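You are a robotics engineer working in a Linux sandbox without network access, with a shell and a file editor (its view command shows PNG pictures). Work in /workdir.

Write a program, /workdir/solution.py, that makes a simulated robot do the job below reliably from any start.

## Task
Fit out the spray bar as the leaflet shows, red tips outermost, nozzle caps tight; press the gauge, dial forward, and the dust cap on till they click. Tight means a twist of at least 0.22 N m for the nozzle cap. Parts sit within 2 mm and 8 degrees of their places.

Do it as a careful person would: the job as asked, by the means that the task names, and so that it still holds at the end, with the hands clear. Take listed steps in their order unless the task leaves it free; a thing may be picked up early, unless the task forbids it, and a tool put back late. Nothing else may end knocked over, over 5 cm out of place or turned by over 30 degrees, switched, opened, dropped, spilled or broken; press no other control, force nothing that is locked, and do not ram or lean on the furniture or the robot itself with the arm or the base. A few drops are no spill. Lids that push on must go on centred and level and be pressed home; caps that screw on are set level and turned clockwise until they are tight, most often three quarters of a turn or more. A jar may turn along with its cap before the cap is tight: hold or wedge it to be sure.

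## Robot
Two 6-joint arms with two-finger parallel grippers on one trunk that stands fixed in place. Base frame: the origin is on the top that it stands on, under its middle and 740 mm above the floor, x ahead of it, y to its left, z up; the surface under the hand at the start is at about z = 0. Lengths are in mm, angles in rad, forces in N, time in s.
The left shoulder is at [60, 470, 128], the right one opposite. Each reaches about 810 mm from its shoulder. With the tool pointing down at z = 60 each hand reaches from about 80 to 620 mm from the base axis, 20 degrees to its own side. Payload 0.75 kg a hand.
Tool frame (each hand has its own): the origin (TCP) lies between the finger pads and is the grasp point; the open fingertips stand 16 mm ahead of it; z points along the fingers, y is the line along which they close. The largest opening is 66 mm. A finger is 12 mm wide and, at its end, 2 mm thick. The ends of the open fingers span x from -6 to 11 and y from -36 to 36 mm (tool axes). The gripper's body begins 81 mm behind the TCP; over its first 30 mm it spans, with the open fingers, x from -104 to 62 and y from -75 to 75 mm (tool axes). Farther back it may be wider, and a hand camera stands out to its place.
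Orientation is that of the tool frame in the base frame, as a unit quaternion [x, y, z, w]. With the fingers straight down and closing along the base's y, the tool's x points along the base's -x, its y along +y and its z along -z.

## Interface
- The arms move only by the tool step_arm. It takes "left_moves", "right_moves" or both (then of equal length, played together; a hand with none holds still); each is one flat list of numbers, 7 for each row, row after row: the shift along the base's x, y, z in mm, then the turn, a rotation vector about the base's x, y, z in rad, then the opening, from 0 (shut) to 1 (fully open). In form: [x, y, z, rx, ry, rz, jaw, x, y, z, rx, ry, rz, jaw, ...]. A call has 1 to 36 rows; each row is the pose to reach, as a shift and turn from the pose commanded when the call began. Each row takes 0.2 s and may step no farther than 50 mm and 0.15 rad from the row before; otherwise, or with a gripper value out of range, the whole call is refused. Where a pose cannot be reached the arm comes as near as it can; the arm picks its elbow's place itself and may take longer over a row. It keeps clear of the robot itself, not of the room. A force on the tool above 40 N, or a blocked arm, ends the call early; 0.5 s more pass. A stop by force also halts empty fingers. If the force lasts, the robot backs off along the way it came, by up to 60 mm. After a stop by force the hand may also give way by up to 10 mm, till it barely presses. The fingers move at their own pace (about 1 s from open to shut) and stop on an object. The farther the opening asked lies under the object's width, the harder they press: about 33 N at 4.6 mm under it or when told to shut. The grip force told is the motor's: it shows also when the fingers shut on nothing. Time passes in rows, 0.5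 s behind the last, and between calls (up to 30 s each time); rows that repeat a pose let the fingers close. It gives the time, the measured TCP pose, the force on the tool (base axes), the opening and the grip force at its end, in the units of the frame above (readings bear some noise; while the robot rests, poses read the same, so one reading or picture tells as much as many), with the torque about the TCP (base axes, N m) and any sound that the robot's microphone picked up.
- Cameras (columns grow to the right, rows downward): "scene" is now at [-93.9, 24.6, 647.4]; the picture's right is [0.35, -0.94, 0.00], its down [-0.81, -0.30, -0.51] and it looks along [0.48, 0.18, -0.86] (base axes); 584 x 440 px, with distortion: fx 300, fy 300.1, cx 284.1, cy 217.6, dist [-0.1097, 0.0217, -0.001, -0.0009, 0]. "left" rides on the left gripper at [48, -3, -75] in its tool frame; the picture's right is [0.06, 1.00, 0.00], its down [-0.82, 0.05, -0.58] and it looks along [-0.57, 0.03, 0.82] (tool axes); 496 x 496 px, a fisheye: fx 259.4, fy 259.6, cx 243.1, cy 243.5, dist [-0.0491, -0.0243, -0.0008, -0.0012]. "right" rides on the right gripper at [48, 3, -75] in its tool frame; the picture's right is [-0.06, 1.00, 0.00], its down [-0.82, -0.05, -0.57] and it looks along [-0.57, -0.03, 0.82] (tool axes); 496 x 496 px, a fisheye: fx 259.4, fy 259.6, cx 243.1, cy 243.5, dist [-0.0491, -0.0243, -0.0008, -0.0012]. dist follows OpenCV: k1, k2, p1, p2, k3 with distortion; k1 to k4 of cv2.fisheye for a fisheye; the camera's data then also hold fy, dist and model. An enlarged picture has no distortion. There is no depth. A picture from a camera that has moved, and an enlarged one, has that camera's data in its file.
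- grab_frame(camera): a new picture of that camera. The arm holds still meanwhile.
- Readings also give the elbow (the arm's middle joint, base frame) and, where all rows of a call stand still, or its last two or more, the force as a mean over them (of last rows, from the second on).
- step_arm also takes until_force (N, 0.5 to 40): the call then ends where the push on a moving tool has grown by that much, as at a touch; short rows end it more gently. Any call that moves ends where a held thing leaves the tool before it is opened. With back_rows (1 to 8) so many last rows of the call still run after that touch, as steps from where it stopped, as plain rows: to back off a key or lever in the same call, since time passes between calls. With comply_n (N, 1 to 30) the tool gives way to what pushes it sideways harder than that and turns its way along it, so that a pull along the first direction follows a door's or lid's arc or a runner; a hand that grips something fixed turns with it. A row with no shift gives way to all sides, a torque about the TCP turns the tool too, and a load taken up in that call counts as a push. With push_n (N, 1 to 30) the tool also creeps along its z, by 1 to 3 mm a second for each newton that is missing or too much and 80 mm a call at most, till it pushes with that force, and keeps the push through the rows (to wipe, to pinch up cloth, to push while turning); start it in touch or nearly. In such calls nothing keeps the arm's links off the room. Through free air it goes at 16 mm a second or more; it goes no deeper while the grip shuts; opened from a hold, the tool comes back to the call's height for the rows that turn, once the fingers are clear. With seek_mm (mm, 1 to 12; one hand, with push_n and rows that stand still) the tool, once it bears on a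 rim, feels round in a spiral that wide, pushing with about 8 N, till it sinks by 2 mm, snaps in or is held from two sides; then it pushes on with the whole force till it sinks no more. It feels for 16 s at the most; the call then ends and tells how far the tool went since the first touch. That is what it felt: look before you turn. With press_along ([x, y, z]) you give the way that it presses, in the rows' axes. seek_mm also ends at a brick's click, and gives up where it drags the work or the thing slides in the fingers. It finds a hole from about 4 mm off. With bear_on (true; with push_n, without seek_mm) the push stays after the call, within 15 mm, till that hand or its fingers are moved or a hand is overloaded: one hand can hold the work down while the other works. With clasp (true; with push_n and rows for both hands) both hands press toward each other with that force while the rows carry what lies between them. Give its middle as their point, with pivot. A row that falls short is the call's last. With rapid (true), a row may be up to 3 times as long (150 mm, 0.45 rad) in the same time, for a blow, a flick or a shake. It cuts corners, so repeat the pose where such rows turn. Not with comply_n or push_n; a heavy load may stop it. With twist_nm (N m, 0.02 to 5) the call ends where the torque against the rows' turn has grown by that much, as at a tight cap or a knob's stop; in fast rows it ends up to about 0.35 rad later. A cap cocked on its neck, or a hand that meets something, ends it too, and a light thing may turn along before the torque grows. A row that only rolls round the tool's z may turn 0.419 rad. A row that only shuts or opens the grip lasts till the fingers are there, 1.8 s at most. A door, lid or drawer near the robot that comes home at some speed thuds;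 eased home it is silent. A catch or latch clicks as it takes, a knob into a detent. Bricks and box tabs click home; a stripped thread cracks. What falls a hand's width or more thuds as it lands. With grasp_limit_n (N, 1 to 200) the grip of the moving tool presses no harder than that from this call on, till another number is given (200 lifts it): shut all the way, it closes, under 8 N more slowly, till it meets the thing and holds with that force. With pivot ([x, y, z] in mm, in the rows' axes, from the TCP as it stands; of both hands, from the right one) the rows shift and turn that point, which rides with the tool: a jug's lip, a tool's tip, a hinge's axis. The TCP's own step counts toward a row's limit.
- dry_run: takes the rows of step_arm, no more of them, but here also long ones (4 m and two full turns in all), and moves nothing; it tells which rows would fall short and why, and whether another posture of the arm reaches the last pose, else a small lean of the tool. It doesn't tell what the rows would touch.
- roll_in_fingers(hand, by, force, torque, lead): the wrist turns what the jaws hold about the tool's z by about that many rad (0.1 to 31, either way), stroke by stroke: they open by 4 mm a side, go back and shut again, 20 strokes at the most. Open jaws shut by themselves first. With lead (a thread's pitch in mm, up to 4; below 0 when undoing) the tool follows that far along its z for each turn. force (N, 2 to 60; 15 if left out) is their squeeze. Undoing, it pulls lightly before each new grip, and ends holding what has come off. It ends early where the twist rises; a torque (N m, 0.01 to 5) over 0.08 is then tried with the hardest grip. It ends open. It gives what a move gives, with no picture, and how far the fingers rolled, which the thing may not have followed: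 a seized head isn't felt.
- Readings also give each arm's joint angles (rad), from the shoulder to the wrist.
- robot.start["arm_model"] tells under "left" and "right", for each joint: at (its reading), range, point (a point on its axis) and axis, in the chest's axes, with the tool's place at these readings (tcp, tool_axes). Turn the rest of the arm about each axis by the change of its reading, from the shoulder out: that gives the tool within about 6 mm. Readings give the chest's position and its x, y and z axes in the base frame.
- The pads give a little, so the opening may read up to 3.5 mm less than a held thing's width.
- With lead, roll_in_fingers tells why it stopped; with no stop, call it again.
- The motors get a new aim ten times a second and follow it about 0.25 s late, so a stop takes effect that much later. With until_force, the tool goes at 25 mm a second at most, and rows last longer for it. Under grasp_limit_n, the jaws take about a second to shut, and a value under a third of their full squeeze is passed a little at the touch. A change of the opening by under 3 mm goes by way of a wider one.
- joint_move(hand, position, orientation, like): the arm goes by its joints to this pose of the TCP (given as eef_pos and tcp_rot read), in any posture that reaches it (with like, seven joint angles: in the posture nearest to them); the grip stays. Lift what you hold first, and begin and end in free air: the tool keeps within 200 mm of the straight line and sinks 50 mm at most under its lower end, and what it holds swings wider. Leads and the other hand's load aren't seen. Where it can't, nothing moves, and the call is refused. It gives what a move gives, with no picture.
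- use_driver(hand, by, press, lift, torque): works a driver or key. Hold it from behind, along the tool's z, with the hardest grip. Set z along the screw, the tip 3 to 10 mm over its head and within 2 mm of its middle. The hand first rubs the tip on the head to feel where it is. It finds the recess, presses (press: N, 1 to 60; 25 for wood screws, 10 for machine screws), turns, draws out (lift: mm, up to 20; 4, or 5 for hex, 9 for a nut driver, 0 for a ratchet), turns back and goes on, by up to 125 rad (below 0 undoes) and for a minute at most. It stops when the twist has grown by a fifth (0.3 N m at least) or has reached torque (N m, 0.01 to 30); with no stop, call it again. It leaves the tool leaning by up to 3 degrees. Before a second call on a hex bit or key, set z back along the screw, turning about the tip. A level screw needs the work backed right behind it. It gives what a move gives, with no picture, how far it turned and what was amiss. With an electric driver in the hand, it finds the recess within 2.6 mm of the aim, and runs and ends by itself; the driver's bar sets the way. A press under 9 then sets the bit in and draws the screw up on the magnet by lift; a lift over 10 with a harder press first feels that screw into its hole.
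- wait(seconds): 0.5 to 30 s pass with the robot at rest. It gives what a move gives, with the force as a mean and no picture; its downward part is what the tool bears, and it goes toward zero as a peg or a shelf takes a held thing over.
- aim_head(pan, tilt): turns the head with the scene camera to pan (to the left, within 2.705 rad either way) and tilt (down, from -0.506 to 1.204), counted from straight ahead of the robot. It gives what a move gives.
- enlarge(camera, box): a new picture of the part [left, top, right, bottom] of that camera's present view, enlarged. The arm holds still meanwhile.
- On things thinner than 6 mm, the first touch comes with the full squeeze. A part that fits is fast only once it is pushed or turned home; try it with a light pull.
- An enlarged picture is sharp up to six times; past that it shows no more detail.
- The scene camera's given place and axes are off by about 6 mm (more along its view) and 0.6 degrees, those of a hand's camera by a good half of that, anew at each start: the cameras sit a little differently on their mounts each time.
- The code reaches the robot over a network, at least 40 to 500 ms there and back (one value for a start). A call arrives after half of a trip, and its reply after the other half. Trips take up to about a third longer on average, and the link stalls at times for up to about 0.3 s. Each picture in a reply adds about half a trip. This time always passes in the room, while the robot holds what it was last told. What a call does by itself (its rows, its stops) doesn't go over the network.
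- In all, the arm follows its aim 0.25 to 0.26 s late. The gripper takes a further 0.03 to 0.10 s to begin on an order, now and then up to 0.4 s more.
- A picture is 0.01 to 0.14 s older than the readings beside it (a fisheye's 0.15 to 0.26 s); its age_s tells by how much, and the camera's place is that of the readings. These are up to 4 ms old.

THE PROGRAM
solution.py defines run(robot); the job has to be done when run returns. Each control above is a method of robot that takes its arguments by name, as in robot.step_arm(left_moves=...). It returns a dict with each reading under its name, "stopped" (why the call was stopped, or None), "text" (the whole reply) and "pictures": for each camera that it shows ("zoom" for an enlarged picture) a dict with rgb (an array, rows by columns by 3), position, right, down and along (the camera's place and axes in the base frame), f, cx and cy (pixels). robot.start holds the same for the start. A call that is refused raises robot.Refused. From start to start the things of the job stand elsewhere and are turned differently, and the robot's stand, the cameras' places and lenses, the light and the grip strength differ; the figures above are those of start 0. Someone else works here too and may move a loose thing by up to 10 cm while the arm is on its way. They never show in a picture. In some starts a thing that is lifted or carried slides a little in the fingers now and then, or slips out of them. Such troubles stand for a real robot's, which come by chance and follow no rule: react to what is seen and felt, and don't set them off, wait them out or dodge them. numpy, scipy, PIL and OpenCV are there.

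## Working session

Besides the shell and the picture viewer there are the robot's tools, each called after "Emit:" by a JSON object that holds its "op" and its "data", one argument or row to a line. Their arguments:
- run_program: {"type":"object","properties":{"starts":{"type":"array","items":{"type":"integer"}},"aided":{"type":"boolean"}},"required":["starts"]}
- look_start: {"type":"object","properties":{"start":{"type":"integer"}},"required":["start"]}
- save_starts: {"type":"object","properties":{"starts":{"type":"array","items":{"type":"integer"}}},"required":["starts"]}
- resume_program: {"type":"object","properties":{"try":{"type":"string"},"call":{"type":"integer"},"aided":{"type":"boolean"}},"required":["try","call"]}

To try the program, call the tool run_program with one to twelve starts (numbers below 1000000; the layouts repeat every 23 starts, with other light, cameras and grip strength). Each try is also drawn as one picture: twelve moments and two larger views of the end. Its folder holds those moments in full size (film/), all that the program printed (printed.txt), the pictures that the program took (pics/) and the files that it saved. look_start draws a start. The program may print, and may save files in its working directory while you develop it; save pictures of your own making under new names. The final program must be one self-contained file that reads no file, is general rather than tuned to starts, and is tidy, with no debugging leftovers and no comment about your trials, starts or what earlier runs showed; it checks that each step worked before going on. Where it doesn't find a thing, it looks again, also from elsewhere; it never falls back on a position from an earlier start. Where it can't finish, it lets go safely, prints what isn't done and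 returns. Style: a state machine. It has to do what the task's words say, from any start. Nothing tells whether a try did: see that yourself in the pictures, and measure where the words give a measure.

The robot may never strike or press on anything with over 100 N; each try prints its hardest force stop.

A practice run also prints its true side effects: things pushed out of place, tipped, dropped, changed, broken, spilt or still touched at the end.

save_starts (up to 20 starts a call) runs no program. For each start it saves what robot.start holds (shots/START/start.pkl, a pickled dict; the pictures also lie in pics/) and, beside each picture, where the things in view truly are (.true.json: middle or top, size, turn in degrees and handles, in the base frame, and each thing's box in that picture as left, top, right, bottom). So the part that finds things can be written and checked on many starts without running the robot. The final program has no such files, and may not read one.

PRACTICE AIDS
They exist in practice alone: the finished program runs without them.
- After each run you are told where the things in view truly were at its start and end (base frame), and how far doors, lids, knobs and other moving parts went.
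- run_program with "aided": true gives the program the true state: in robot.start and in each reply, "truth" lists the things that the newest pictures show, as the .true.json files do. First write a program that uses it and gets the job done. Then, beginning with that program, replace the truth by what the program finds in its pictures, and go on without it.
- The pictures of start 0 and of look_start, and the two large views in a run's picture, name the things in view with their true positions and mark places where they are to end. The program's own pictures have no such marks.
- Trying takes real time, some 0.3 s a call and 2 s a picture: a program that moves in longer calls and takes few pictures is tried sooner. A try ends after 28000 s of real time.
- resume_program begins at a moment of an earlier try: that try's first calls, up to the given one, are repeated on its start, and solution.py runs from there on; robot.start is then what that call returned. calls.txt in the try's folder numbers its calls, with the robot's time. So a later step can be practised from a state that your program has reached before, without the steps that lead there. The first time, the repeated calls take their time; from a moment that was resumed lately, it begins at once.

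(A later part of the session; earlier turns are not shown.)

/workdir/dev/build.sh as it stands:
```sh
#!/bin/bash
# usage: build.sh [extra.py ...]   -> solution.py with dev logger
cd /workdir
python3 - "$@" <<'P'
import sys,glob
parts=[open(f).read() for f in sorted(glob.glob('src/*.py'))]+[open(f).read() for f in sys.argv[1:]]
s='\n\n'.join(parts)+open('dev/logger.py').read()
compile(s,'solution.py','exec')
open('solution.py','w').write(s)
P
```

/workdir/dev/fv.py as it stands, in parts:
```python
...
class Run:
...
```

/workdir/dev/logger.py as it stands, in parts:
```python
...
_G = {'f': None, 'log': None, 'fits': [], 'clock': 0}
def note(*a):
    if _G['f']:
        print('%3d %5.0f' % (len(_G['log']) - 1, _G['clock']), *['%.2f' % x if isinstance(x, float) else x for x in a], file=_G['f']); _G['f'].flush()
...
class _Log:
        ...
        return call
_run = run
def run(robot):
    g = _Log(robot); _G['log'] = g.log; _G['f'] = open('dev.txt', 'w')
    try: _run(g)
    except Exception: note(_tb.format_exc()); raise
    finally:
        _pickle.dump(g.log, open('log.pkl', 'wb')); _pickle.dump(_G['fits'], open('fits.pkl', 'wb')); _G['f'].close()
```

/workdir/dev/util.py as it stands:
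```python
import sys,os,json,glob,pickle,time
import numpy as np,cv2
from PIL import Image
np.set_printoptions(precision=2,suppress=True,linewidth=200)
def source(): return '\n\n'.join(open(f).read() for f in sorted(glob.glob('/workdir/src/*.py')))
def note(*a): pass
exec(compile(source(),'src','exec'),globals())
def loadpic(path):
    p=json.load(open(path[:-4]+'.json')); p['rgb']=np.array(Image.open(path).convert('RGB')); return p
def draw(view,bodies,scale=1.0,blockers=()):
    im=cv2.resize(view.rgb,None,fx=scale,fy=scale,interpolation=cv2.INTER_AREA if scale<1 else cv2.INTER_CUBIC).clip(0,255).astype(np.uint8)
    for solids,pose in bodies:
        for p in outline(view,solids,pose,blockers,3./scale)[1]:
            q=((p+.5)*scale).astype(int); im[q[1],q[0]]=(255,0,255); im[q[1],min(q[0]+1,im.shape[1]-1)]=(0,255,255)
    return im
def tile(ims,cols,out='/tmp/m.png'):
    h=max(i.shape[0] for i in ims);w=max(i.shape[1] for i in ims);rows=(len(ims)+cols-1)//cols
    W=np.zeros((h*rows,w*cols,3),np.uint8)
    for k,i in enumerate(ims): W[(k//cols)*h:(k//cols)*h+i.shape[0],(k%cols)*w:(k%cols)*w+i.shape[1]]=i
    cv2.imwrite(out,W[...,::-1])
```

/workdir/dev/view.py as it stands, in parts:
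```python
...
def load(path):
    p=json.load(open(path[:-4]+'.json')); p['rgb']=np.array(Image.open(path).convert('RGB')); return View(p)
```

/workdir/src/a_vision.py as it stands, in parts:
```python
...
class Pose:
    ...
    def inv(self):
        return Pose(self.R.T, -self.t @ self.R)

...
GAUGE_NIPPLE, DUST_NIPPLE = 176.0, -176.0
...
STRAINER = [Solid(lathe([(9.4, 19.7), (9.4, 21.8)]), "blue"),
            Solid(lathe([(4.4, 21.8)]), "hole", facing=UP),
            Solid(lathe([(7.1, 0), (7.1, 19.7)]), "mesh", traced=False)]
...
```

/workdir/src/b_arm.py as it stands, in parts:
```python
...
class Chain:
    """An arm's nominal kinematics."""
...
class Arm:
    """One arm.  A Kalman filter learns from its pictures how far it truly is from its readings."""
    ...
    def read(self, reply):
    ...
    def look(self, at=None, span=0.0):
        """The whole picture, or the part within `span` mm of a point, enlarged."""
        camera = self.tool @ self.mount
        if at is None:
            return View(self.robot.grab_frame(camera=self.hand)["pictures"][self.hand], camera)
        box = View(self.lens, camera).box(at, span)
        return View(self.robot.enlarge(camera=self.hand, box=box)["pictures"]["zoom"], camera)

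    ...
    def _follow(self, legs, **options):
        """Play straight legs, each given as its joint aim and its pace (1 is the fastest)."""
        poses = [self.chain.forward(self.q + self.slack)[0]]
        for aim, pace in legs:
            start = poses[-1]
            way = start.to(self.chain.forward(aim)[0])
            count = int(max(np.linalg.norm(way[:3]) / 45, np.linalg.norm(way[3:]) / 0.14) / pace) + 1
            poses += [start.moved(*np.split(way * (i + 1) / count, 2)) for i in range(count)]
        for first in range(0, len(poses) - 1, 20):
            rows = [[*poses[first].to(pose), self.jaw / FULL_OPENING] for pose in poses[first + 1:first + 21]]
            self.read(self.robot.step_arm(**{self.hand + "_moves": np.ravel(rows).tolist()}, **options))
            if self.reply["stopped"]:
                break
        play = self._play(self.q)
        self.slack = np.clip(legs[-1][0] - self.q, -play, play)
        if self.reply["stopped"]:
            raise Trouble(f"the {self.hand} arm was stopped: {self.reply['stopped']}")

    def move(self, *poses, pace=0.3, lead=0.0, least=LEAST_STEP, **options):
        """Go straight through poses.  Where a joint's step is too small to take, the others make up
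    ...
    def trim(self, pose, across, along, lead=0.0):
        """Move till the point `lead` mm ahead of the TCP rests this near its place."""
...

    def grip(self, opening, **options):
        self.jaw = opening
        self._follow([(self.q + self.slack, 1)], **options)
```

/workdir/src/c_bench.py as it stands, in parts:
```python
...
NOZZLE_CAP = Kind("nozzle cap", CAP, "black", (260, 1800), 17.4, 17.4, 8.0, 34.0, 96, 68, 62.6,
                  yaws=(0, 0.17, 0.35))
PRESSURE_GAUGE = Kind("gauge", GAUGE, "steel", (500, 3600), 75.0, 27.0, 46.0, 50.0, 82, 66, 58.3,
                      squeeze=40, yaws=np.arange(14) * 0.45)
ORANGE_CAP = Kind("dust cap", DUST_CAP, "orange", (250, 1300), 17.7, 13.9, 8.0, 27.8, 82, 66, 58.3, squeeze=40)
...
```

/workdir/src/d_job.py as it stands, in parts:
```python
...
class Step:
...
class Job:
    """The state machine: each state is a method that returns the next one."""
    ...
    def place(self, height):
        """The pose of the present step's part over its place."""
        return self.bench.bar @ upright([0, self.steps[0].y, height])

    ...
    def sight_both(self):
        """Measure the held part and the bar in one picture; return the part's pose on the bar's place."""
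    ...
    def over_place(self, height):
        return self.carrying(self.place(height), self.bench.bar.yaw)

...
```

View /tmp/m.png

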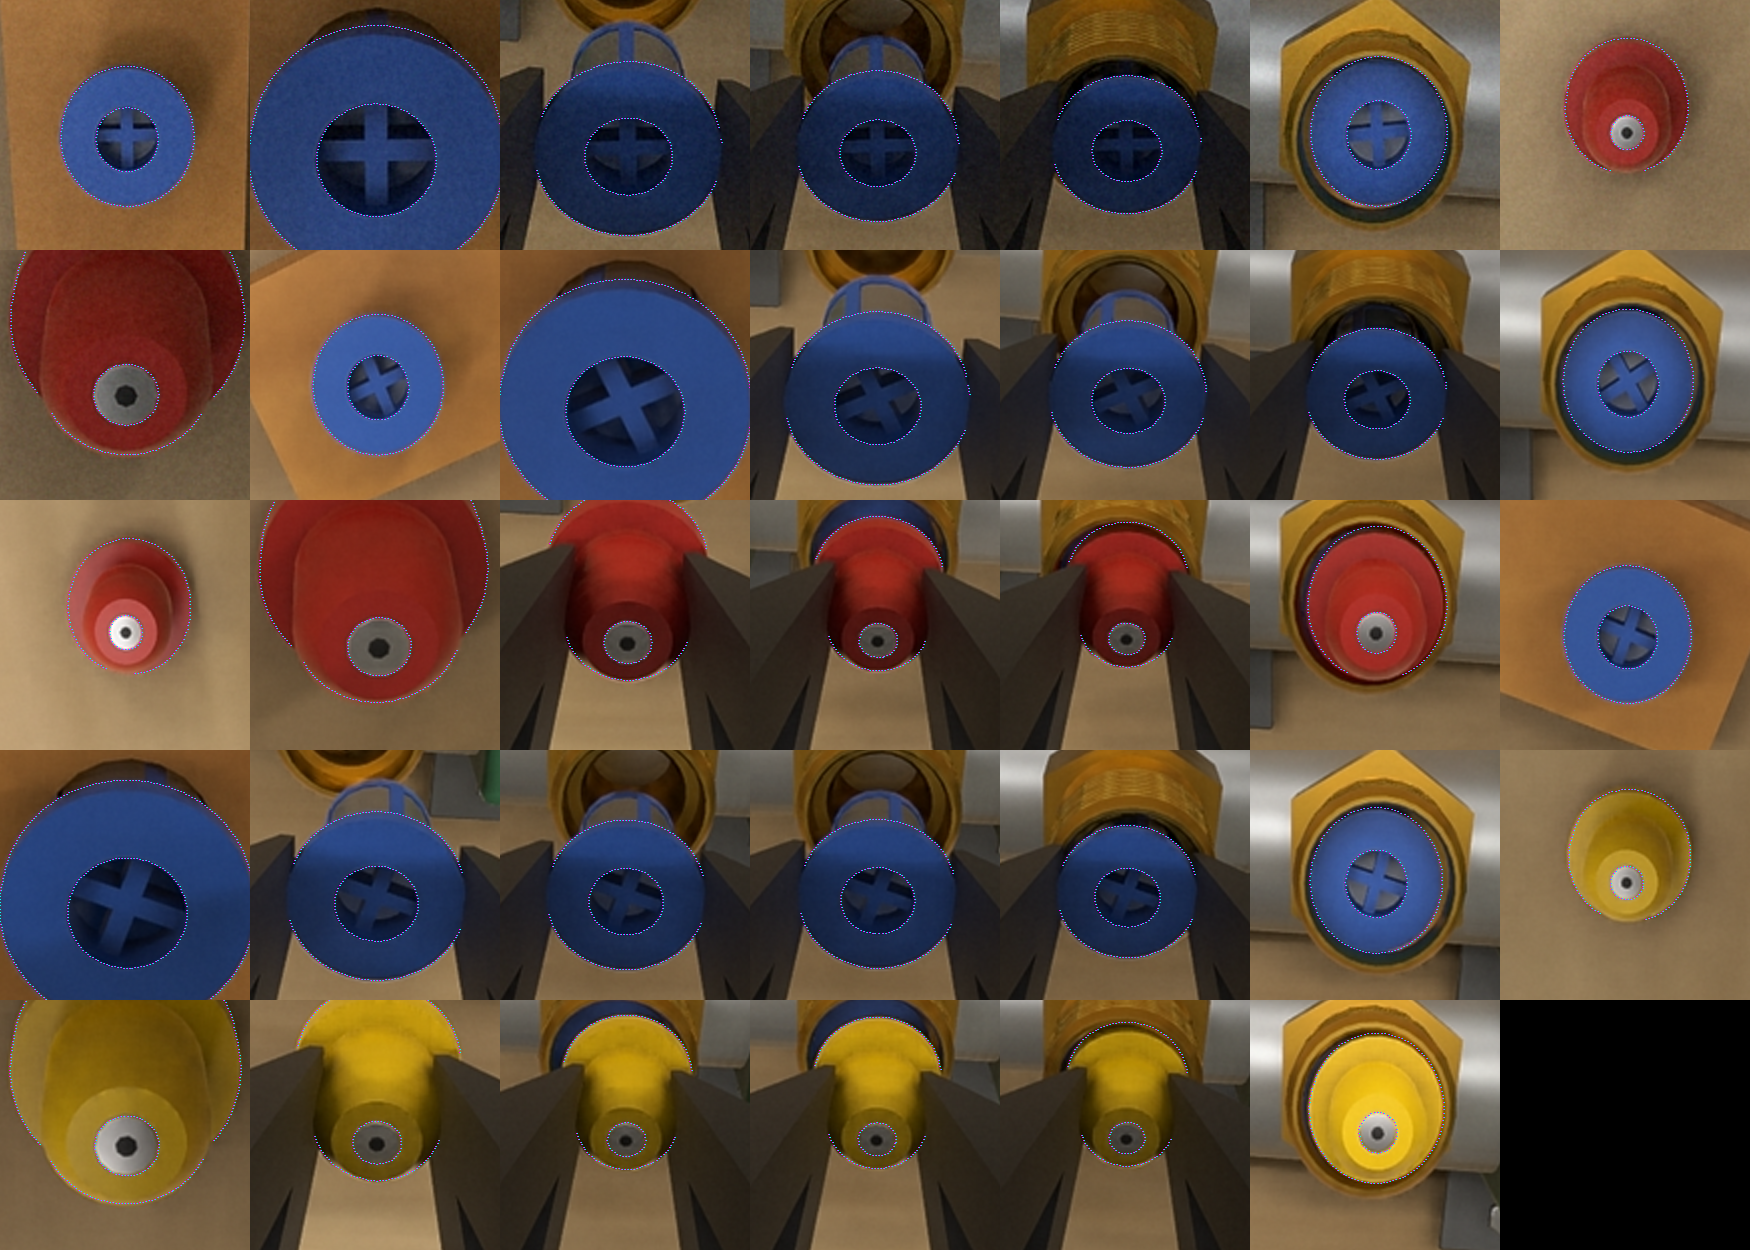

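```bash
cd /workdir && sed -i 's/lathe(\[(4.4, 21.8)\])/lathe([(4.28, 21.8)])/' src/a_vision.py && python3 - <<'E'
s=open('dev/logger.py').read()
s=s.replace("""    g = _Log(robot); _G""","""    if 'arm_model' not in robot.start or not robot.start['pictures'].get('left'):
        first = _pickle.load(open('/workdir/runs/%s/log.pkl' % RESUMED, 'rb'))[0][2]
        class _Shim:
            start = dict(first, live=robot.start); Refused = robot.Refused
            def __getattr__(s, n, r=robot): return getattr(r, n)
        robot = _Shim()
    g = _Log(robot); _G""")
s=s.replace("_run = run\n","""_init = Arm.__init__
def _arm_init(s, robot, hand):
    _init(s, robot, hand)
    if 'live' in robot.start: s.read(robot.start['live']); s.jaw = s.opening
Arm.__init__ = _arm_init
_run = run
""")
open('dev/logger.py','w').write(s)
E
cat > dev/x2.py <<'E'
RESUMED='011_start8'
def leaflet_steps(): return [Step(NOZZLE_CAP,108),Step(PRESSURE_GAUGE,GAUGE_NIPPLE),Step(ORANGE_CAP,DUST_NIPPLE),Step(NOZZLE_CAP,36)]
def extra(r): return {k:v for k,v in r.items() if k not in('text','truth','pictures','chest axes','chest position','head pan, tilt','clock') and not k.startswith(('left_','right_'))}
def insert(self):
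    arm, kind = self.arm, self.kind
    def show(tag):
        note(tag,(self.place(0).inv @ arm.tool @ self.held).t, arm.reply[arm.hand + "_wrist_force"],arm.reply[arm.hand + "_moment"],arm.opening,extra(arm.reply))
    def press(n,rows=8,**kw):
        arm.read(self.robot.step_arm(**{arm.hand+'_moves':[0,0,0,0,0,0,0]*rows},push_n=n,press_along=[0,0,-1],**kw)); show('press %d'%n)
    if kind is NOZZLE_CAP:
        arm.trim(self.over_place(82),.8,2.5,self.held.t[2]); self.sight_both()
    arm.move(self.over_place(kind.release), pace=0.15, lead=self.held.t[2]); show('inserted')
    self.sight_both()
    if kind is NOZZLE_CAP:
        press(5); self.sight_both()
        for i in range(4):
            arm.read(self.robot.roll_in_fingers(hand=arm.hand,by=6.3,force=20,torque=.3,lead=1.5)); show('roll')
            arm.look(self.place(70).t,45)
            if 'twist' in arm.reply['text']: break
        arm.slack*=0
    else:
        for n in (8,15,25):
            press(n); self.sight_both()
    return self.check
Job.insert=insert
E
dev/build.sh dev/x2.py
```

```text
(no output)
```

Emit:
{"op": "resume_program", "data": {
  "try": "011_start8",
  "call": 142,
  "aided": true
}}

```text
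start 8: the program ran to its end; ended at 564 s after 80 calls; force stops 0; side effects: none; picture: runs/012_start8/film.png
truly, at the start (base frame, mm): blue strainer middle [246.0, 408.0, 16.0], turned -122.0 degrees; blue strainer middle [219.0, 365.0, 16.0], turned -122.0 degrees; blue strainer middle [193.0, 323.0, 16.0], turned -122.0 degrees; blue strainer middle [166.0, 281.0, 16.0], turned -122.0 degrees; red cone tip middle [223.0, 167.0, 10.0], turned -102.0 degrees; yellow cone tip middle [256.0, -14.0, 10.0], turned -111.0 degrees; yellow cone tip middle [138.0, -8.0, 10.0], turned -54.0 degrees; red cone tip middle [88.0, 102.0, 10.0], turned -103.0 degrees; nozzle cap middle [139.0, -155.0, 9.0], turned -119.0 degrees; nozzle cap middle [317.0, -91.0, 9.0], turned -85.0 degrees; nozzle cap middle [446.0, -144.0, 9.0], turned -72.0 degrees; nozzle cap middle [288.0, -166.0, 9.0], turned -61.0 degrees; pressure gauge middle [358.0, 339.0, 38.0], turned -65.0 degrees; orange dust cap middle [339.0, 496.0, 9.0], turned -100.0 degrees; strainer rack middle [206.0, 344.0, 7.0], turned -122.0 degrees; leaflet middle [593.0, 436.0, 133.0], turned -96.0 degrees
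truly, at the end (base frame, mm): blue strainer middle [219.0, 365.0, 16.0], turned -122.0 degrees; blue strainer middle [193.0, 323.0, 16.0], turned -122.0 degrees; red cone tip middle [300.0, 259.0, 84.0], turned -73.0 degrees; yellow cone tip middle [256.0, -14.0, 10.0], turned -111.0 degrees; yellow cone tip middle [300.0, 187.0, 84.0], turned 37.0 degrees; red cone tip middle [88.0, 102.0, 10.0], turned -103.0 degrees; nozzle cap middle [300.0, 258.0, 77.0], turned 63.0 degrees; nozzle cap middle [317.0, -91.0, 9.0], turned -85.0 degrees; nozzle cap middle [446.0, -144.0, 9.0], turned -72.0 degrees; nozzle cap middle [288.0, -166.0, 9.0], turned -61.0 degrees; pressure gauge middle [358.0, 339.0, 38.0], turned -65.0 degrees; orange dust cap middle [339.0, 496.0, 9.0], turned -100.0 degrees; strainer rack middle [206.0, 344.0, 7.0], turned -122.0 degrees; leaflet middle [593.0, 436.0, 133.0], turned -96.0 degrees
Not done: the hand's camera does not find the bar
```

```bash
cd /workdir && cat runs/012_start8/dev.txt | sed -n '9,200p' | cut -c1-420; cat runs/012_start8/calls.txt | tail -32 | cut -c1-200
```

```text
 15   223 STATE choose nozzle cap
 16   223 plan right [ 122.3  -157.14   -0.  ] 13.94 0.00 75.00
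 16   223 STATE inspect nozzle cap
 18   229 part [ 118.75 -157.5    -0.85] [-3.55 -0.36 -0.85] [ 0.4  15.69] 0.84 108
 18   229 STATE grasp nozzle cap
 21   233 part [ 118.75 -157.5     0.64] [ 0.01 -0.    1.49] [ 0.23 15.68] 0.79 200
 28   242 grasp miss [-0.03 -1.3  -0.95 -0.    0.   -0.  ]
 29   244 opening 34.50 12.60
 30   246 STATE ferry nozzle cap
 30   246 ferry to [130. -30.   0.] 75.00
 32   248 held [ 0.45 -0.07 20.41] [-0.11 -0.66  0.07] 1.00 158
 34   253 set down at [125.19 -31.04  -1.83]
 34   253 STATE let_go nozzle cap
 37   261 STATE choose nozzle cap
 38   261 plan left [127.62 -32.57   0.  ] 13.87 0.00 -90.00
 38   261 STATE inspect nozzle cap
 40   267 part [117.81 -31.26   1.99] [-9.81  1.31  1.99] [ 0.29 17.  ] 0.91 115
 40   267 STATE grasp nozzle cap
 43   271 part [118.32 -31.2    2.57] [0.51 0.06 0.58] [ 0.3  17.11] 0.79 197
 51   282 grasp miss [ 0.19 -0.67  1.41  0.01 -0.    0.  ]
 52   284 opening 33.50 12.80
 53   286 STATE offer nozzle cap
 55   290 held [-0.41  0.05 19.03] [-0.07  0.09  0.1 ] 0.92 142
 55   290 bar [ 0.85 -1.49  0.55] [-0.16  0.02  0.27] 0.73 261
 55   290 offset [ -0.78  -5.18 139.29] [ -0.27  -1.62 104.65]
 59   296 held [-0.45  0.04 19.14] [0.02 0.03 0.09] 0.95 118
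 59   296 bar [ 0.22 -0.17  0.56] [-0.    0.04  0.01] 0.72 221
 59   296 offset [-0.15  0.67 96.09] [ -0.51   0.16 105.54]
 59   296 STATE insert nozzle cap
 63   300 held [-0.51  0.04 19.21] [-0.02  0.12 -0.23] 0.96 110
 63   300 bar [0.1  0.16 0.38] [ 0.05 -0.09 -0.03] 0.72 207
 63   300 offset [-0.54  0.43 81.06] [ -0.18   0.18 105.06]
 64   302 inserted [ 0.13 -0.11 69.58] [3.5, 0.3, 10.6] [0.3, 0.23, -0.06] 33.50 {'stopped': None, "left joints allow a turn about the tool's z of": [3.84, -2.269]}
 65   302 held [-0.39  0.08 19.2 ] [-0.33  0.59  0.04] 0.80 85
 65   302 bar [ 0.15 -0.15  0.02] [0.08 0.17 0.06] 0.69 189
 65   302 offset [-0.07  0.01 69.57] [  0.76   0.19 104.98]
 66   306 press 5 [ 0.03 -0.04 69.53] [2.8, -0.1, 10.3] [0.28, 0.2, -0.07] 33.50 {'stopped': None, "left joints allow a turn about the tool's z of": [3.84, -2.269]}
 67   306 held [-0.4   0.09 19.1 ] [-0.01  0.08  0.36] 0.82 87
 67   306 bar [ 0.15 -0.08  0.06] [ 0.03 -0.13  0.01] 0.71 194
 67   306 offset [-0.13  0.03 69.59] [  0.67   0.13 104.6 ]
 68   376 roll [-5.74 -4.29 53.8 ] [2.2, -0.1, 2.8] [0.13, 0.01, 0.04] 65.80 {'stopped': None, 'fingers rolled': 3.857, 'strokes': 5}
 70   432 STOPPED the arm has no room for the strokes
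 70   432 roll [-3.44  1.18 50.48] [0.1, 8.3, 0.0] [-0.28, 0.03, 0.15] 29.80 {'stopped': 'the arm has no room for the strokes', 'fingers rolled': 0.052, 'strokes': 3}
 72   487 STOPPED the arm has no room for the strokes
 72   487 roll [-3.17  2.2  51.74] [-0.3, 9.1, 0.0] [-0.22, -0.25, 0.18] 30.20 {'stopped': 'the arm has no room for the strokes', 'fingers rolled': 0.052, 'strokes': 3}
 74   557 roll [-5.55 -1.08 52.36] [-0.1, 0.8, -0.8] [-0.09, -0.24, -0.01] 66.00 {'stopped': None, 'fingers rolled': 0.716, 'strokes': 3}
 75   557 STATE check nozzle cap
 80   564 bar [0.73 1.06 1.7 ] [-0.2   0.36 -0.02] 0.24 84
191 279.7 s step_arm
192 281.1 s step_arm
193 282.3 s step_arm
194 284.3 s step_arm
195 286.1 s step_arm
196 290.4 s step_arm
197 290.6 s enlarge
198 292.9 s step_arm
199 294.3 s step_arm
200 295.6 s step_arm
201 295.9 s enlarge
202 297.7 s step_arm
203 298.9 s step_arm
204 300.1 s step_arm
205 300.5 s enlarge
206 302.5 s step_arm
207 302.8 s enlarge
208 305.6 s step_arm
209 305.9 s enlarge
210 375.9 s roll_in_fingers
211 376.2 s enlarge
212 432.1 s roll_in_fingers
213 432.3 s enlarge
214 486.9 s roll_in_fingers
215 487.2 s enlarge
216 557.4 s roll_in_fingers
217 557.7 s enlarge
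218 559.9 s step_arm
219 560.2 s enlarge
220 562.0 s step_arm
221 563.7 s step_arm
222 564.0 s enlarge
```

```bash
cd /workdir/dev && python3 - <<'E'
from fv import *
R=Run('012_start8')
for c in (66,68,70,74): print(c,R.L[c][1] if c!=66 else ''); print('\n'.join(l for l in R.L[c][2]['text'].split('\n') if not l.startswith(('right','chest','head'))))
E
S=0.8 C=4 python3 fv.py 012_start8 43 63 67 69 71 73 75 80
```

```text
66 
clock: 305.6
left_eef_pos: [299.5, 259.2, 90.4]
left_tcp_rot: [-0.056, 0.998, -0.023, -0.019]
left_wrist_force: [2.8, -0.1, 10.3]
left_mean force: [3.48, 0.19, 11.26]
left_moment: [0.28, 0.2, -0.07]
left_opening: 33.5
left_grip_force: 13.1
left_joint angles: [0.682, -0.021, 0.0, 2.077, 0.07, 1.087, 0.761]
left_elbow: [101.0, 437.2, 429.1]
left joints allow a turn about the tool's z of: [3.84, -2.269]
68 {'hand': 'left', 'by': 6.3, 'force': 20, 'torque': 0.3, 'lead': 1.5}
clock: 375.9
left_eef_pos: [294.5, 254.6, 74.0]
left_tcp_rot: [0.956, -0.293, -0.021, 0.018]
left_wrist_force: [2.2, -0.1, 2.8]
left_mean force: [1.75, -0.03, 2.55]
left_moment: [0.13, 0.01, 0.04]
left_opening: 65.8
left_grip_force: 0.1
left_joint angles: [0.712, 0.019, 0.0, 2.089, 0.058, 1.058, -3.054]
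left_elbow: [109.0, 427.1, 427.0]
fingers rolled: 3.857
strokes: 5
70 {'hand': 'left', 'by': 6.3, 'force': 20, 'torque': 0.3, 'lead': 1.5}
clock: 432.1
left_eef_pos: [296.4, 259.6, 70.4]
left_tcp_rot: [0.955, -0.297, -0.027, 0.004]
left_wrist_force: [0.1, 8.3, 0.0]
left_moment: [-0.28, 0.03, 0.15]
left_opening: 29.8
left_grip_force: 19.7
left_joint angles: [0.709, 0.033, 0.0, 2.086, 0.033, 1.068, -3.054]
left_elbow: [113.1, 425.3, 425.9]
fingers rolled: 0.052
strokes: 3
stopped: the arm has no room for the strokes
74 {'hand': 'left', 'by': 6.3, 'force': 20, 'torque': 0.3, 'lead': 1.5}
clock: 557.4
left_eef_pos: [293.9, 256.4, 71.9]
left_tcp_rot: [0.946, -0.32, -0.04, -0.018]
left_wrist_force: [-0.1, 0.8, -0.8]
left_mean force: [0.99, 2.18, -0.46]
left_moment: [-0.09, -0.24, -0.01]
left_opening: 66.0
left_grip_force: 0.0
left_joint angles: [0.74, 0.056, 0.0, 2.053, -0.002, 1.119, -3.053]
left_elbow: [115.9, 419.0, 424.0]
fingers rolled: 0.716
strokes: 3
```

View /tmp/m.png

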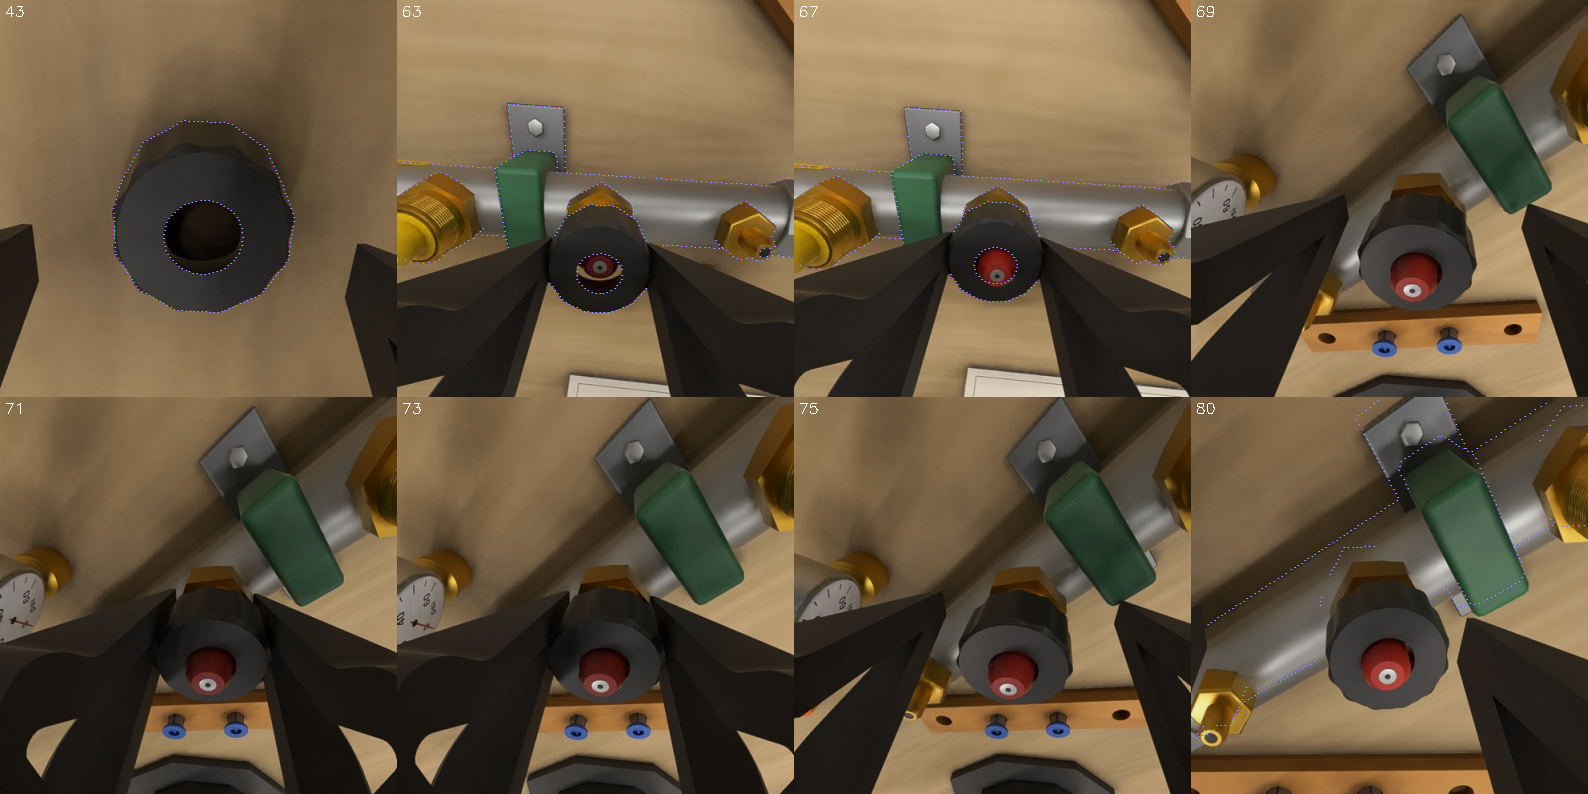

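```bash
cd /workdir && python3 - <<'E'
s=open('dev/logger.py').read()
s=s.replace("""    if 'arm_model' not in robot.start or""","""    if 'REPLAY' in globals():
        old = _pickle.load(open('/workdir/runs/%s/log.pkl' % REPLAY[0], 'rb'))
        class _Again:
            start = old[0][2]; Refused = robot.Refused; i = 0
            def __getattr__(s, n, r=robot):
                if s.i >= REPLAY[1]: return getattr(r, n)
                def call(**kw):
                    s.i += 1; assert old[s.i][0] == n, (s.i, n, old[s.i][0]); return old[s.i][2]
                return call
        robot = _Again()
    elif 'arm_model' not in robot.start or""")
open('dev/logger.py','w').write(s)
s=open('src/b_arm.py').read()
s=s.replace('''        if self.reply["stopped"]:
            raise Trouble''','''        if self.reply["stopped"] and not {"twist_nm", "until_force"} & set(options):
            raise Trouble''')
s=s.replace('''    def grip(self''','''    def roll(self, angle, pace=1.0, **options):
        """Turn the wrist alone, clockwise; return how far it went."""
        before = self.q[5]
        self._follow([(self.q + self.slack - angle * np.eye(6)[5], pace)], **options)
        return before - self.q[5]

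    def grip(self''')
open('src/b_arm.py','w').write(s)
E
cat > dev/x3.py <<'E'
REPLAY=('012_start8',65)
def leaflet_steps(): return [Step(NOZZLE_CAP,108),Step(PRESSURE_GAUGE,GAUGE_NIPPLE),Step(ORANGE_CAP,DUST_NIPPLE),Step(NOZZLE_CAP,36)]
def extra(r): return {k:v for k,v in r.items() if k not in('text','truth','pictures','chest axes','chest position','head pan, tilt','clock') and not k.startswith(('left','right'))}
def insert(self):
    arm, kind = self.arm, self.kind
    def show(tag):
        note(tag,'q7 %.3f'%arm.q[5],(self.place(0).inv @ arm.tool @ self.held).t, arm.reply[arm.hand + "_wrist_force"],arm.reply[arm.hand + "_moment"],arm.opening,arm.reply[arm.hand+'_grip_force'],extra(arm.reply))
    def tr():
        arm.look(self.place(70).t,45); r=_G['log'][-1][2]
        note('   truth',[(t['centre'],t['yaw'],t['foot_top_z']) for t in r['truth'] if 'nozzle' in t['name'] and t['centre'][2]>40])
    arm.trim(self.over_place(82),.8,2.5,self.held.t[2]); self.sight_both()
    arm.move(self.over_place(kind.release), pace=0.15, lead=self.held.t[2]); show('inserted')
    self.sight_both(); tr()
    home=arm.tool
    arm.grip(0,grasp_limit_n=200); show('grip')
    for i in range(6):
        for j in range(4):
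            a=arm.roll(.7,twist_nm=.12); show('roll %.3f'%a)
            if arm.reply['stopped']: break
        tr()
        if arm.reply['stopped']: break
        arm.grip(46); arm.roll(-2.8); show('back'); tr(); arm.trim(home,1,2,12); arm.grip(0); show('grip')
    for j in range(24):
        a=arm.roll(.04); show('step %.3f'%a)
        if j%3==2: tr()
        if abs(arm.reply[arm.hand + "_moment"][2])>1.2: break
    arm.grip(46); tr()
Job.insert=insert
E
dev/build.sh dev/x3.py
```

```text
(no output)
```

Emit:
{"op": "resume_program", "data": {
  "try": "012_start8",
  "call": 207,
  "aided": true
}}

```text
start 8: the program ran to its end; ended at 465 s after 110 calls; force stops 0; side effects: none; picture: runs/013_start8/film.png
truly, at the start (base frame, mm): blue strainer middle [246.0, 408.0, 16.0], turned -122.0 degrees; blue strainer middle [219.0, 365.0, 16.0], turned -122.0 degrees; blue strainer middle [193.0, 323.0, 16.0], turned -122.0 degrees; blue strainer middle [166.0, 281.0, 16.0], turned -122.0 degrees; red cone tip middle [223.0, 167.0, 10.0], turned -102.0 degrees; yellow cone tip middle [256.0, -14.0, 10.0], turned -111.0 degrees; yellow cone tip middle [138.0, -8.0, 10.0], turned -54.0 degrees; red cone tip middle [88.0, 102.0, 10.0], turned -103.0 degrees; nozzle cap middle [139.0, -155.0, 9.0], turned -119.0 degrees; nozzle cap middle [317.0, -91.0, 9.0], turned -85.0 degrees; nozzle cap middle [446.0, -144.0, 9.0], turned -72.0 degrees; nozzle cap middle [288.0, -166.0, 9.0], turned -61.0 degrees; pressure gauge middle [358.0, 339.0, 38.0], turned -65.0 degrees; orange dust cap middle [339.0, 496.0, 9.0], turned -100.0 degrees; strainer rack middle [206.0, 344.0, 7.0], turned -122.0 degrees; leaflet middle [593.0, 436.0, 133.0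], turned -96.0 degrees
truly, at the end (base frame, mm): blue strainer middle [300.0, 185.0, 63.0], turned -103.0 degrees; blue strainer middle [219.0, 365.0, 16.0], turned -122.0 degrees; blue strainer middle [193.0, 323.0, 16.0], turned -122.0 degrees; red cone tip middle [300.0, 259.0, 84.0], turned -73.0 degrees; yellow cone tip middle [256.0, -14.0, 10.0], turned -111.0 degrees; yellow cone tip middle [300.0, 187.0, 84.0], turned 37.0 degrees; red cone tip middle [88.0, 102.0, 10.0], turned -103.0 degrees; nozzle cap middle [300.0, 258.0, 74.0], turned 20.0 degrees; nozzle cap middle [317.0, -91.0, 9.0], turned -85.0 degrees; nozzle cap middle [446.0, -144.0, 9.0], turned -72.0 degrees; nozzle cap middle [288.0, -166.0, 9.0], turned -61.0 degrees; pressure gauge middle [358.0, 339.0, 38.0], turned -65.0 degrees; orange dust cap middle [339.0, 496.0, 9.0], turned -100.0 degrees; strainer rack middle [206.0, 344.0, 7.0], turned -122.0 degrees; leaflet middle [593.0, 436.0, 133.0], turned -96.0 degrees
```

```bash
cd /workdir; tail -n +36 runs/013_start8/dev.txt | cut -c1-250
```

```text
 59   296 offset [-0.15  0.67 96.09] [ -0.51   0.16 105.54]
 59   296 STATE insert nozzle cap
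 63   300 held [-0.51  0.04 19.21] [-0.02  0.12 -0.23] 0.96 110
 63   300 bar [0.1  0.16 0.38] [ 0.05 -0.09 -0.03] 0.72 207
 63   300 offset [-0.54  0.43 81.06] [ -0.18   0.18 105.06]
 64   302 inserted q7 0.761 [ 0.13 -0.11 69.58] [3.5, 0.3, 10.6] [0.3, 0.23, -0.06] 33.50 12.40 {'stopped': None}
 65   302 held [-0.39  0.08 19.2 ] [-0.33  0.59  0.04] 0.80 85
 65   302 bar [ 0.15 -0.15  0.02] [0.08 0.17 0.06] 0.69 189
 65   302 offset [-0.07  0.01 69.57] [  0.76   0.19 104.98]
 66   302    truth [([300.0, 258.0, 78.0], -31.0, [69.0, 87.0])]
 67   311 grip q7 0.766 [ 0.03  0.06 69.43] [1.5, 2.3, 10.0] [0.04, 0.29, 0.03] 33.00 31.80 {'stopped': None}
 68   313 roll 0.705 q7 0.061 [-0.56 -2.17 69.63] [-1.3, 0.4, 8.9] [0.3, -0.06, -0.06] 33.00 31.40 {'stopped': None}
 69   314 roll 0.712 q7 -0.651 [-2.4  -3.36 69.37] [-7.3, 1.8, 6.8] [-0.01, -0.39, 0.02] 32.90 31.20 {'stopped': None}
 70   316 roll 0.707 q7 -1.358 [-4.39 -3.07 69.32] [-3.8, -1.5, 10.8] [0.08, -0.12, 0.0] 32.80 30.90 {'stopped': None}
 71   319 roll 0.700 q7 -2.058 [-6.01 -1.5  68.9 ] [-9.7, 5.3, 10.1] [0.15, -0.16, 0.07] 32.60 30.40 {'stopped': None}
 72   319    truth [([300.0, 258.0, 78.0], 167.0, [69.0, 87.0])]
 74   325 back q7 0.725 [-4.77  1.76 63.49] [-9.3, 5.5, -1.9] [-0.1, -0.21, -0.05] 46.50 0.00 {'stopped': None}
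 75   325    truth [([300.0, 258.0, 78.0], 166.0, [69.0, 87.0])]
 79   332 grip q7 0.771 [-1.06 -0.03 69.57] [6.1, -4.7, 0.3] [-0.03, 0.16, -0.01] 33.80 32.40 {'stopped': None}
 80   333 roll 0.705 q7 0.066 [-1.53 -1.2  69.36] [5.0, -7.9, 0.2] [0.33, 0.02, -0.01] 33.70 32.00 {'stopped': None}
 81   335 roll 0.710 q7 -0.644 [-2.6  -1.86 69.18] [0.7, -6.0, -0.2] [0.0, -0.86, 0.01] 33.70 32.20 {'stopped': None}
 82   338 roll 0.707 q7 -1.351 [-3.61 -1.52 69.17] [2.2, -6.9, -1.0] [-0.2, -0.71, 0.04] 33.70 32.00 {'stopped': None}
 83   339 roll 0.700 q7 -2.051 [-4.34 -0.75 68.92] [0.7, -4.4, -1.4] [0.0, -0.19, 0.12] 33.70 32.20 {'stopped': None}
 84   339    truth [([300.0, 258.0, 77.0], 6.0, [68.0, 86.0])]
 86   346 back q7 0.736 [-5.61  4.5  70.05] [-6.5, 4.3, 1.5] [0.09, 0.29, 0.02] 45.80 0.00 {'stopped': None}
 87   346    truth [([300.0, 258.0, 77.0], 6.0, [68.0, 86.0])]
 91   352 grip q7 0.776 [-1.21 -0.22 68.77] [2.5, -1.6, 3.5] [-0.07, 0.32, 0.03] 32.80 33.60 {'stopped': None}
 92   354 roll 0.700 q7 0.075 [-1.57 -1.04 68.9 ] [-0.4, -3.8, 0.1] [0.3, -0.08, -0.02] 32.60 33.50 {'stopped': None}
 93   356 roll 0.710 q7 -0.635 [-2.47 -1.9  68.33] [1.8, -5.6, 3.4] [0.16, -0.39, 0.0] 32.60 33.50 {'stopped': None}
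 94   358 roll 0.709 q7 -1.344 [-3.68 -1.77 68.22] [-6.5, -0.1, -1.3] [-0.09, -0.3, 0.05] 32.60 33.30 {'stopped': None}
 95   360 roll 0.696 q7 -2.040 [-4.46 -0.58 68.03] [-1.6, 0.1, 1.7] [-0.02, -0.13, 0.13] 32.50 33.10 {'stopped': None}
 96   360    truth [([300.0, 258.0, 76.0], -157.0, [67.0, 85.0])]
 98   367 back q7 0.745 [-4.12  3.1  65.84] [-5.9, 4.6, -0.6] [0.0, 0.09, -0.02] 46.50 0.10 {'stopped': None}
 99   367    truth [([300.0, 258.0, 76.0], -157.0, [67.0, 85.0])]
102   371 grip q7 0.763 [-0.98  0.   67.63] [10.6, -10.1, -0.3] [0.47, 0.09, 0.0] 33.70 33.00 {'stopped': None}
103   373 roll 0.710 q7 0.053 [-1.26 -1.5  67.57] [3.0, -6.6, -4.3] [0.1, -0.52, 0.04] 33.50 33.00 {'stopped': None}
104   375 roll 0.705 q7 -0.652 [-2.55 -1.98 67.68] [-1.0, -3.2, -4.0] [-0.03, -0.52, 0.08] 33.50 32.70 {'stopped': None}
105   377 roll 0.703 q7 -1.355 [-3.99 -2.01 67.75] [0.4, -4.1, -8.2] [-0.19, -0.4, 0.08] 33.50 33.20 {'stopped': None}
106   379 roll 0.709 q7 -2.064 [-5.03 -1.23 67.7 ] [-6.4, 0.4, -8.4] [0.22, -0.19, 0.08] 33.50 33.40 {'stopped': None}
107   379    truth [([300.0, 258.0, 76.0], 44.0, [67.0, 85.0])]
109   385 back q7 0.723 [-4.03  1.64 73.19] [-8.9, 5.6, -2.7] [-0.05, -0.23, -0.05] 45.60 0.10 {'stopped': None}
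110   385    truth [([300.0, 258.0, 76.0], 44.0, [67.0, 85.0])]
117   394 grip q7 0.760 [ 0.27 -0.18 69.69] [-6.5, 8.0, -0.2] [-0.4, -0.1, 0.03] 33.40 32.80 {'stopped': None}
118   396 roll 0.701 q7 0.059 [-0.43 -2.32 69.82] [-8.5, 5.3, 0.5] [0.07, -0.27, 0.07] 33.40 33.00 {'stopped': None}
119   398 roll 0.722 q7 -0.664 [-2.5  -3.39 69.62] [-8.8, 3.4, -3.0] [-0.16, -0.6, 0.08] 33.30 33.20 {'stopped': None}
120   400 roll 0.710 q7 -1.373 [-4.53 -3.2  69.58] [-13.4, 5.9, -0.1] [0.01, -0.12, 0.09] 33.30 33.30 {'stopped': None}
121   402 roll 0.712 q7 -2.085 [-5.19 -1.12 69.96] [-14.4, 7.8, 0.1] [0.27, -0.27, 0.06] 32.80 32.70 {'stopped': None}
122   402    truth [([300.0, 258.0, 75.0], -123.0, [66.0, 84.0])]
124   408 back q7 0.711 [-1.08 -1.05 72.31] [-10.8, 8.3, -3.0] [-0.14, -0.24, -0.07] 45.80 0.10 {'stopped': None}
125   408    truth [([300.0, 258.0, 75.0], -123.0, [66.0, 84.0])]
129   414 grip q7 0.765 [-1.47 -0.27 68.62] [2.1, -3.4, -0.2] [-0.03, -0.31, 0.0] 34.10 33.10 {'stopped': None}
130   417 roll 0.708 q7 0.057 [-1.65 -0.97 68.6 ] [3.1, -5.7, 0.8] [0.35, -0.33, 0.03] 34.10 32.90 {'stopped': None}
131   418 roll 0.705 q7 -0.649 [-2.52 -1.46 68.47] [-3.8, -0.3, -0.5] [-0.02, -0.6, 0.03] 34.10 32.40 {'stopped': None}
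132   420 roll 0.716 q7 -1.364 [-3.72 -1.53 68.52] [-4.8, -1.9, -2.1] [-0.17, -0.48, 0.06] 34.10 32.60 {'stopped': None}
133   423 roll 0.698 q7 -2.062 [-4.36 -0.85 68.61] [-5.8, 1.0, -0.7] [0.12, -0.21, 0.01] 34.10 33.30 {'stopped': None}
134   423    truth [([300.0, 258.0, 74.0], 77.0, [65.0, 83.0])]
136   430 back q7 0.738 [-4.86  2.66 69.84] [-9.8, 9.5, -3.3] [-0.22, -0.18, 0.1] 46.00 0.10 {'stopped': None}
137   430    truth [([300.0, 258.0, 74.0], 77.0, [65.0, 83.0])]
141   435 grip q7 0.759 [-1.3  -0.3  70.17] [9.1, -7.7, 0.0] [0.23, 0.13, 0.03] 33.00 32.80 {'stopped': None}
142   436 step 0.022 q7 0.737 [-1.45 -0.42 70.18] [8.4, -6.4, -1.3] [0.12, 0.09, 0.12] 32.90 33.30 {'stopped': None}
143   438 step 0.044 q7 0.693 [-1.47 -0.41 70.18] [5.2, -5.4, -2.3] [0.22, 0.01, 0.08] 32.80 32.90 {'stopped': None}
144   438 step 0.038 q7 0.655 [-1.55 -0.45 70.18] [3.3, -2.5, -4.3] [-0.04, -0.04, 0.13] 32.80 32.80 {'stopped': None}
145   438    truth [([300.0, 258.0, 74.0], 69.0, [65.0, 83.0])]
146   440 step 0.044 q7 0.611 [-1.57 -0.55 70.18] [4.8, -5.7, -5.2] [0.11, -0.34, 0.04] 32.80 32.80 {'stopped': None}
147   441 step 0.039 q7 0.572 [-1.54 -0.56 70.19] [5.5, -5.7, -2.7] [0.21, 0.12, 0.06] 32.80 33.50 {'stopped': None}
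148   442 step 0.038 q7 0.535 [-1.58 -0.59 70.17] [8.0, -6.8, -2.3] [0.01, 0.27, 0.1] 32.80 33.10 {'stopped': None}
149   442    truth [([300.0, 258.0, 74.0], 62.0, [65.0, 83.0])]
150   444 step 0.042 q7 0.493 [-1.72 -0.6  70.15] [4.7, -5.0, -3.0] [-0.07, -0.03, 0.05] 32.80 33.10 {'stopped': None}
151   445 step 0.052 q7 0.441 [-1.73 -0.78 70.19] [2.8, -5.2, -1.7] [0.08, -0.5, 0.06] 32.80 32.80 {'stopped': None}
152   446 step 0.036 q7 0.404 [-1.75 -0.77 70.19] [3.8, -5.4, -6.1] [0.07, -0.1, 0.12] 32.80 33.00 {'stopped': None}
153   446    truth [([300.0, 258.0, 74.0], 55.0, [65.0, 83.0])]
154   447 step 0.031 q7 0.373 [-1.72 -0.79 70.2 ] [7.9, -5.9, -1.7] [0.03, 0.31, 0.08] 32.80 32.90 {'stopped': None}
155   448 step 0.045 q7 0.328 [-1.7  -0.81 70.22] [5.7, -5.3, -5.9] [-0.14, -0.02, 0.11] 32.80 32.80 {'stopped': None}
156   449 step 0.036 q7 0.292 [-1.85 -0.92 70.19] [6.1, -2.6, -2.8] [-0.04, 0.23, 0.16] 32.80 33.10 {'stopped': None}
157   449    truth [([300.0, 258.0, 74.0], 48.0, [65.0, 83.0])]
158   451 step 0.042 q7 0.250 [-1.83 -0.94 70.21] [8.5, -6.1, 0.5] [0.02, 0.38, 0.01] 32.80 32.70 {'stopped': None}
159   452 step 0.047 q7 0.203 [-1.88 -0.95 70.28] [3.0, -4.3, -6.6] [-0.14, -0.38, 0.06] 32.80 33.20 {'stopped': None}
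160   453 step 0.044 q7 0.159 [-1.9  -0.99 70.27] [3.3, -3.6, -3.3] [0.02, -0.12, 0.1] 32.80 32.90 {'stopped': None}
161   453    truth [([300.0, 258.0, 74.0], 40.0, [65.0, 83.0])]
162   454 step 0.031 q7 0.128 [-1.92 -0.98 70.27] [5.3, -4.7, -2.5] [0.11, -0.04, 0.13] 32.80 33.10 {'stopped': None}
163   455 step 0.049 q7 0.079 [-1.91 -1.   70.28] [5.5, -6.5, -4.5] [0.11, -0.51, 0.06] 32.80 33.00 {'stopped': None}
164   456 step 0.038 q7 0.041 [-2.04 -1.1  70.22] [6.5, -7.5, -1.2] [0.28, -0.03, 0.06] 32.80 33.10 {'stopped': None}
165   456    truth [([300.0, 258.0, 74.0], 33.0, [65.0, 83.0])]
166   458 step 0.036 q7 0.004 [-2.09 -1.15 70.24] [3.7, -5.0, -2.7] [0.04, -0.33, 0.16] 32.80 33.20 {'stopped': None}
167   459 step 0.042 q7 -0.037 [-2.15 -1.15 70.32] [6.5, -5.7, -2.0] [0.07, -0.11, 0.13] 32.80 32.90 {'stopped': None}
168   460 step 0.041 q7 -0.079 [-2.17 -1.08 70.36] [2.9, -2.5, -5.9] [-0.08, -0.66, 0.09] 32.80 32.80 {'stopped': None}
169   460    truth [([300.0, 258.0, 74.0], 26.0, [65.0, 83.0])]
170   461 step 0.050 q7 -0.129 [-2.24 -1.08 70.33] [-0.5, -2.3, -7.1] [-0.08, -0.63, 0.07] 32.80 33.00 {'stopped': None}
171   462 step 0.037 q7 -0.166 [-2.21 -1.09 70.41] [0.4, -3.1, -5.9] [-0.02, -0.57, 0.07] 32.80 33.10 {'stopped': None}
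172   463 step 0.034 q7 -0.200 [-2.24 -1.12 70.39] [4.6, -4.7, -3.7] [0.06, -0.15, 0.08] 32.80 33.00 {'stopped': None}
173   463    truth [([300.0, 258.0, 74.0], 20.0, [65.0, 83.0])]
175   465    truth [([300.0, 258.0, 74.0], 20.0, [65.0, 83.0])]
```

```bash
cd /workdir
cd dev && python3 - <<'E'
from fv import *
R=Run('013_start8')
c=Chain(R.L[0][2],'left'); print('tcp off J7 axis',c.end.inv(c.points[5]),c.axes[5]@c.end.R)
for i in (67,68,69,70,71,73,74,79,80,81,82,83,85,86):
    k=R.L[i][1]; r=R.L[i][2]; print(i,np.array(k['left_moves']).reshape(-1,7)[-1].round(3).tolist(),r['left_eef_pos'],r['left_joint angles'])
E
```

```text
tcp off J7 axis [  0.04   0.   -95.  ] [-0. -0. -1.]
67 [0.0, 0.0, 0.0, 0.0, 0.0, 0.0, 0.0] [299.5, 259.3, 90.3] [0.684, -0.023, 0.0, 2.077, 0.068, 1.086, 0.766]
68 [-0.024, -0.077, 0.004, -0.037, -0.026, -0.699, 0.0] [299.1, 257.6, 90.4] [0.681, -0.021, 0.0, 2.077, 0.082, 1.082, 0.063]
69 [-0.067, -0.043, 0.006, -0.041, -0.032, -0.698, 0.0] [297.8, 256.6, 90.2] [0.677, -0.019, 0.0, 2.075, 0.099, 1.087, -0.653]
70 [-0.08, 0.01, 0.005, -0.047, -0.04, -0.697, 0.0] [296.3, 256.7, 90.2] [0.675, -0.017, 0.0, 2.073, 0.106, 1.098, -1.358]
71 [-0.054, 0.059, 0.001, -0.053, -0.041, -0.697, 0.0] [295.0, 257.9, 89.8] [0.672, -0.016, 0.0, 2.075, 0.11, 1.105, -2.059]
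73 [0.0, 0.0, 0.0, 0.0, 0.0, 0.0, 0.697] [297.1, 258.4, 87.1] [0.667, -0.007, 0.0, 2.075, 0.11, 1.098, -2.073]
74 [0.225, 0.048, -0.022, 0.233, 0.162, 2.786, 0.697] [295.7, 260.2, 84.3] [0.67, 0.014, 0.0, 2.059, 0.101, 1.129, 0.726]
79 [0.0, 0.0, 0.0, 0.0, 0.0, 0.0, 0.0] [298.0, 259.2, 89.9] [0.691, -0.019, 0.0, 2.075, 0.063, 1.094, 0.77]
80 [-0.024, -0.077, 0.004, -0.033, -0.024, -0.699, 0.0] [297.8, 258.4, 89.8] [0.688, -0.019, 0.0, 2.075, 0.072, 1.093, 0.068]
81 [-0.068, -0.043, 0.005, -0.035, -0.029, -0.699, 0.0] [297.1, 257.9, 89.7] [0.686, -0.019, 0.0, 2.075, 0.079, 1.093, -0.644]
82 [-0.08, 0.011, 0.004, -0.037, -0.032, -0.698, 0.0] [296.6, 258.2, 89.8] [0.681, -0.019, 0.0, 2.077, 0.089, 1.096, -1.353]
83 [-0.054, 0.06, -0.0, -0.04, -0.037, -0.698, 0.0] [296.2, 258.7, 89.6] [0.677, -0.017, 0.0, 2.075, 0.093, 1.1, -2.051]
85 [0.0, 0.0, 0.0, 0.0, 0.0, 0.0, 0.697] [295.8, 260.4, 89.4] [0.677, -0.017, 0.0, 2.077, 0.087, 1.107, -2.056]
86 [0.226, 0.048, -0.017, 0.179, 0.137, 2.791, 0.697] [294.1, 263.0, 90.7] [0.675, -0.017, 0.0, 2.07, 0.084, 1.131, 0.735]
```

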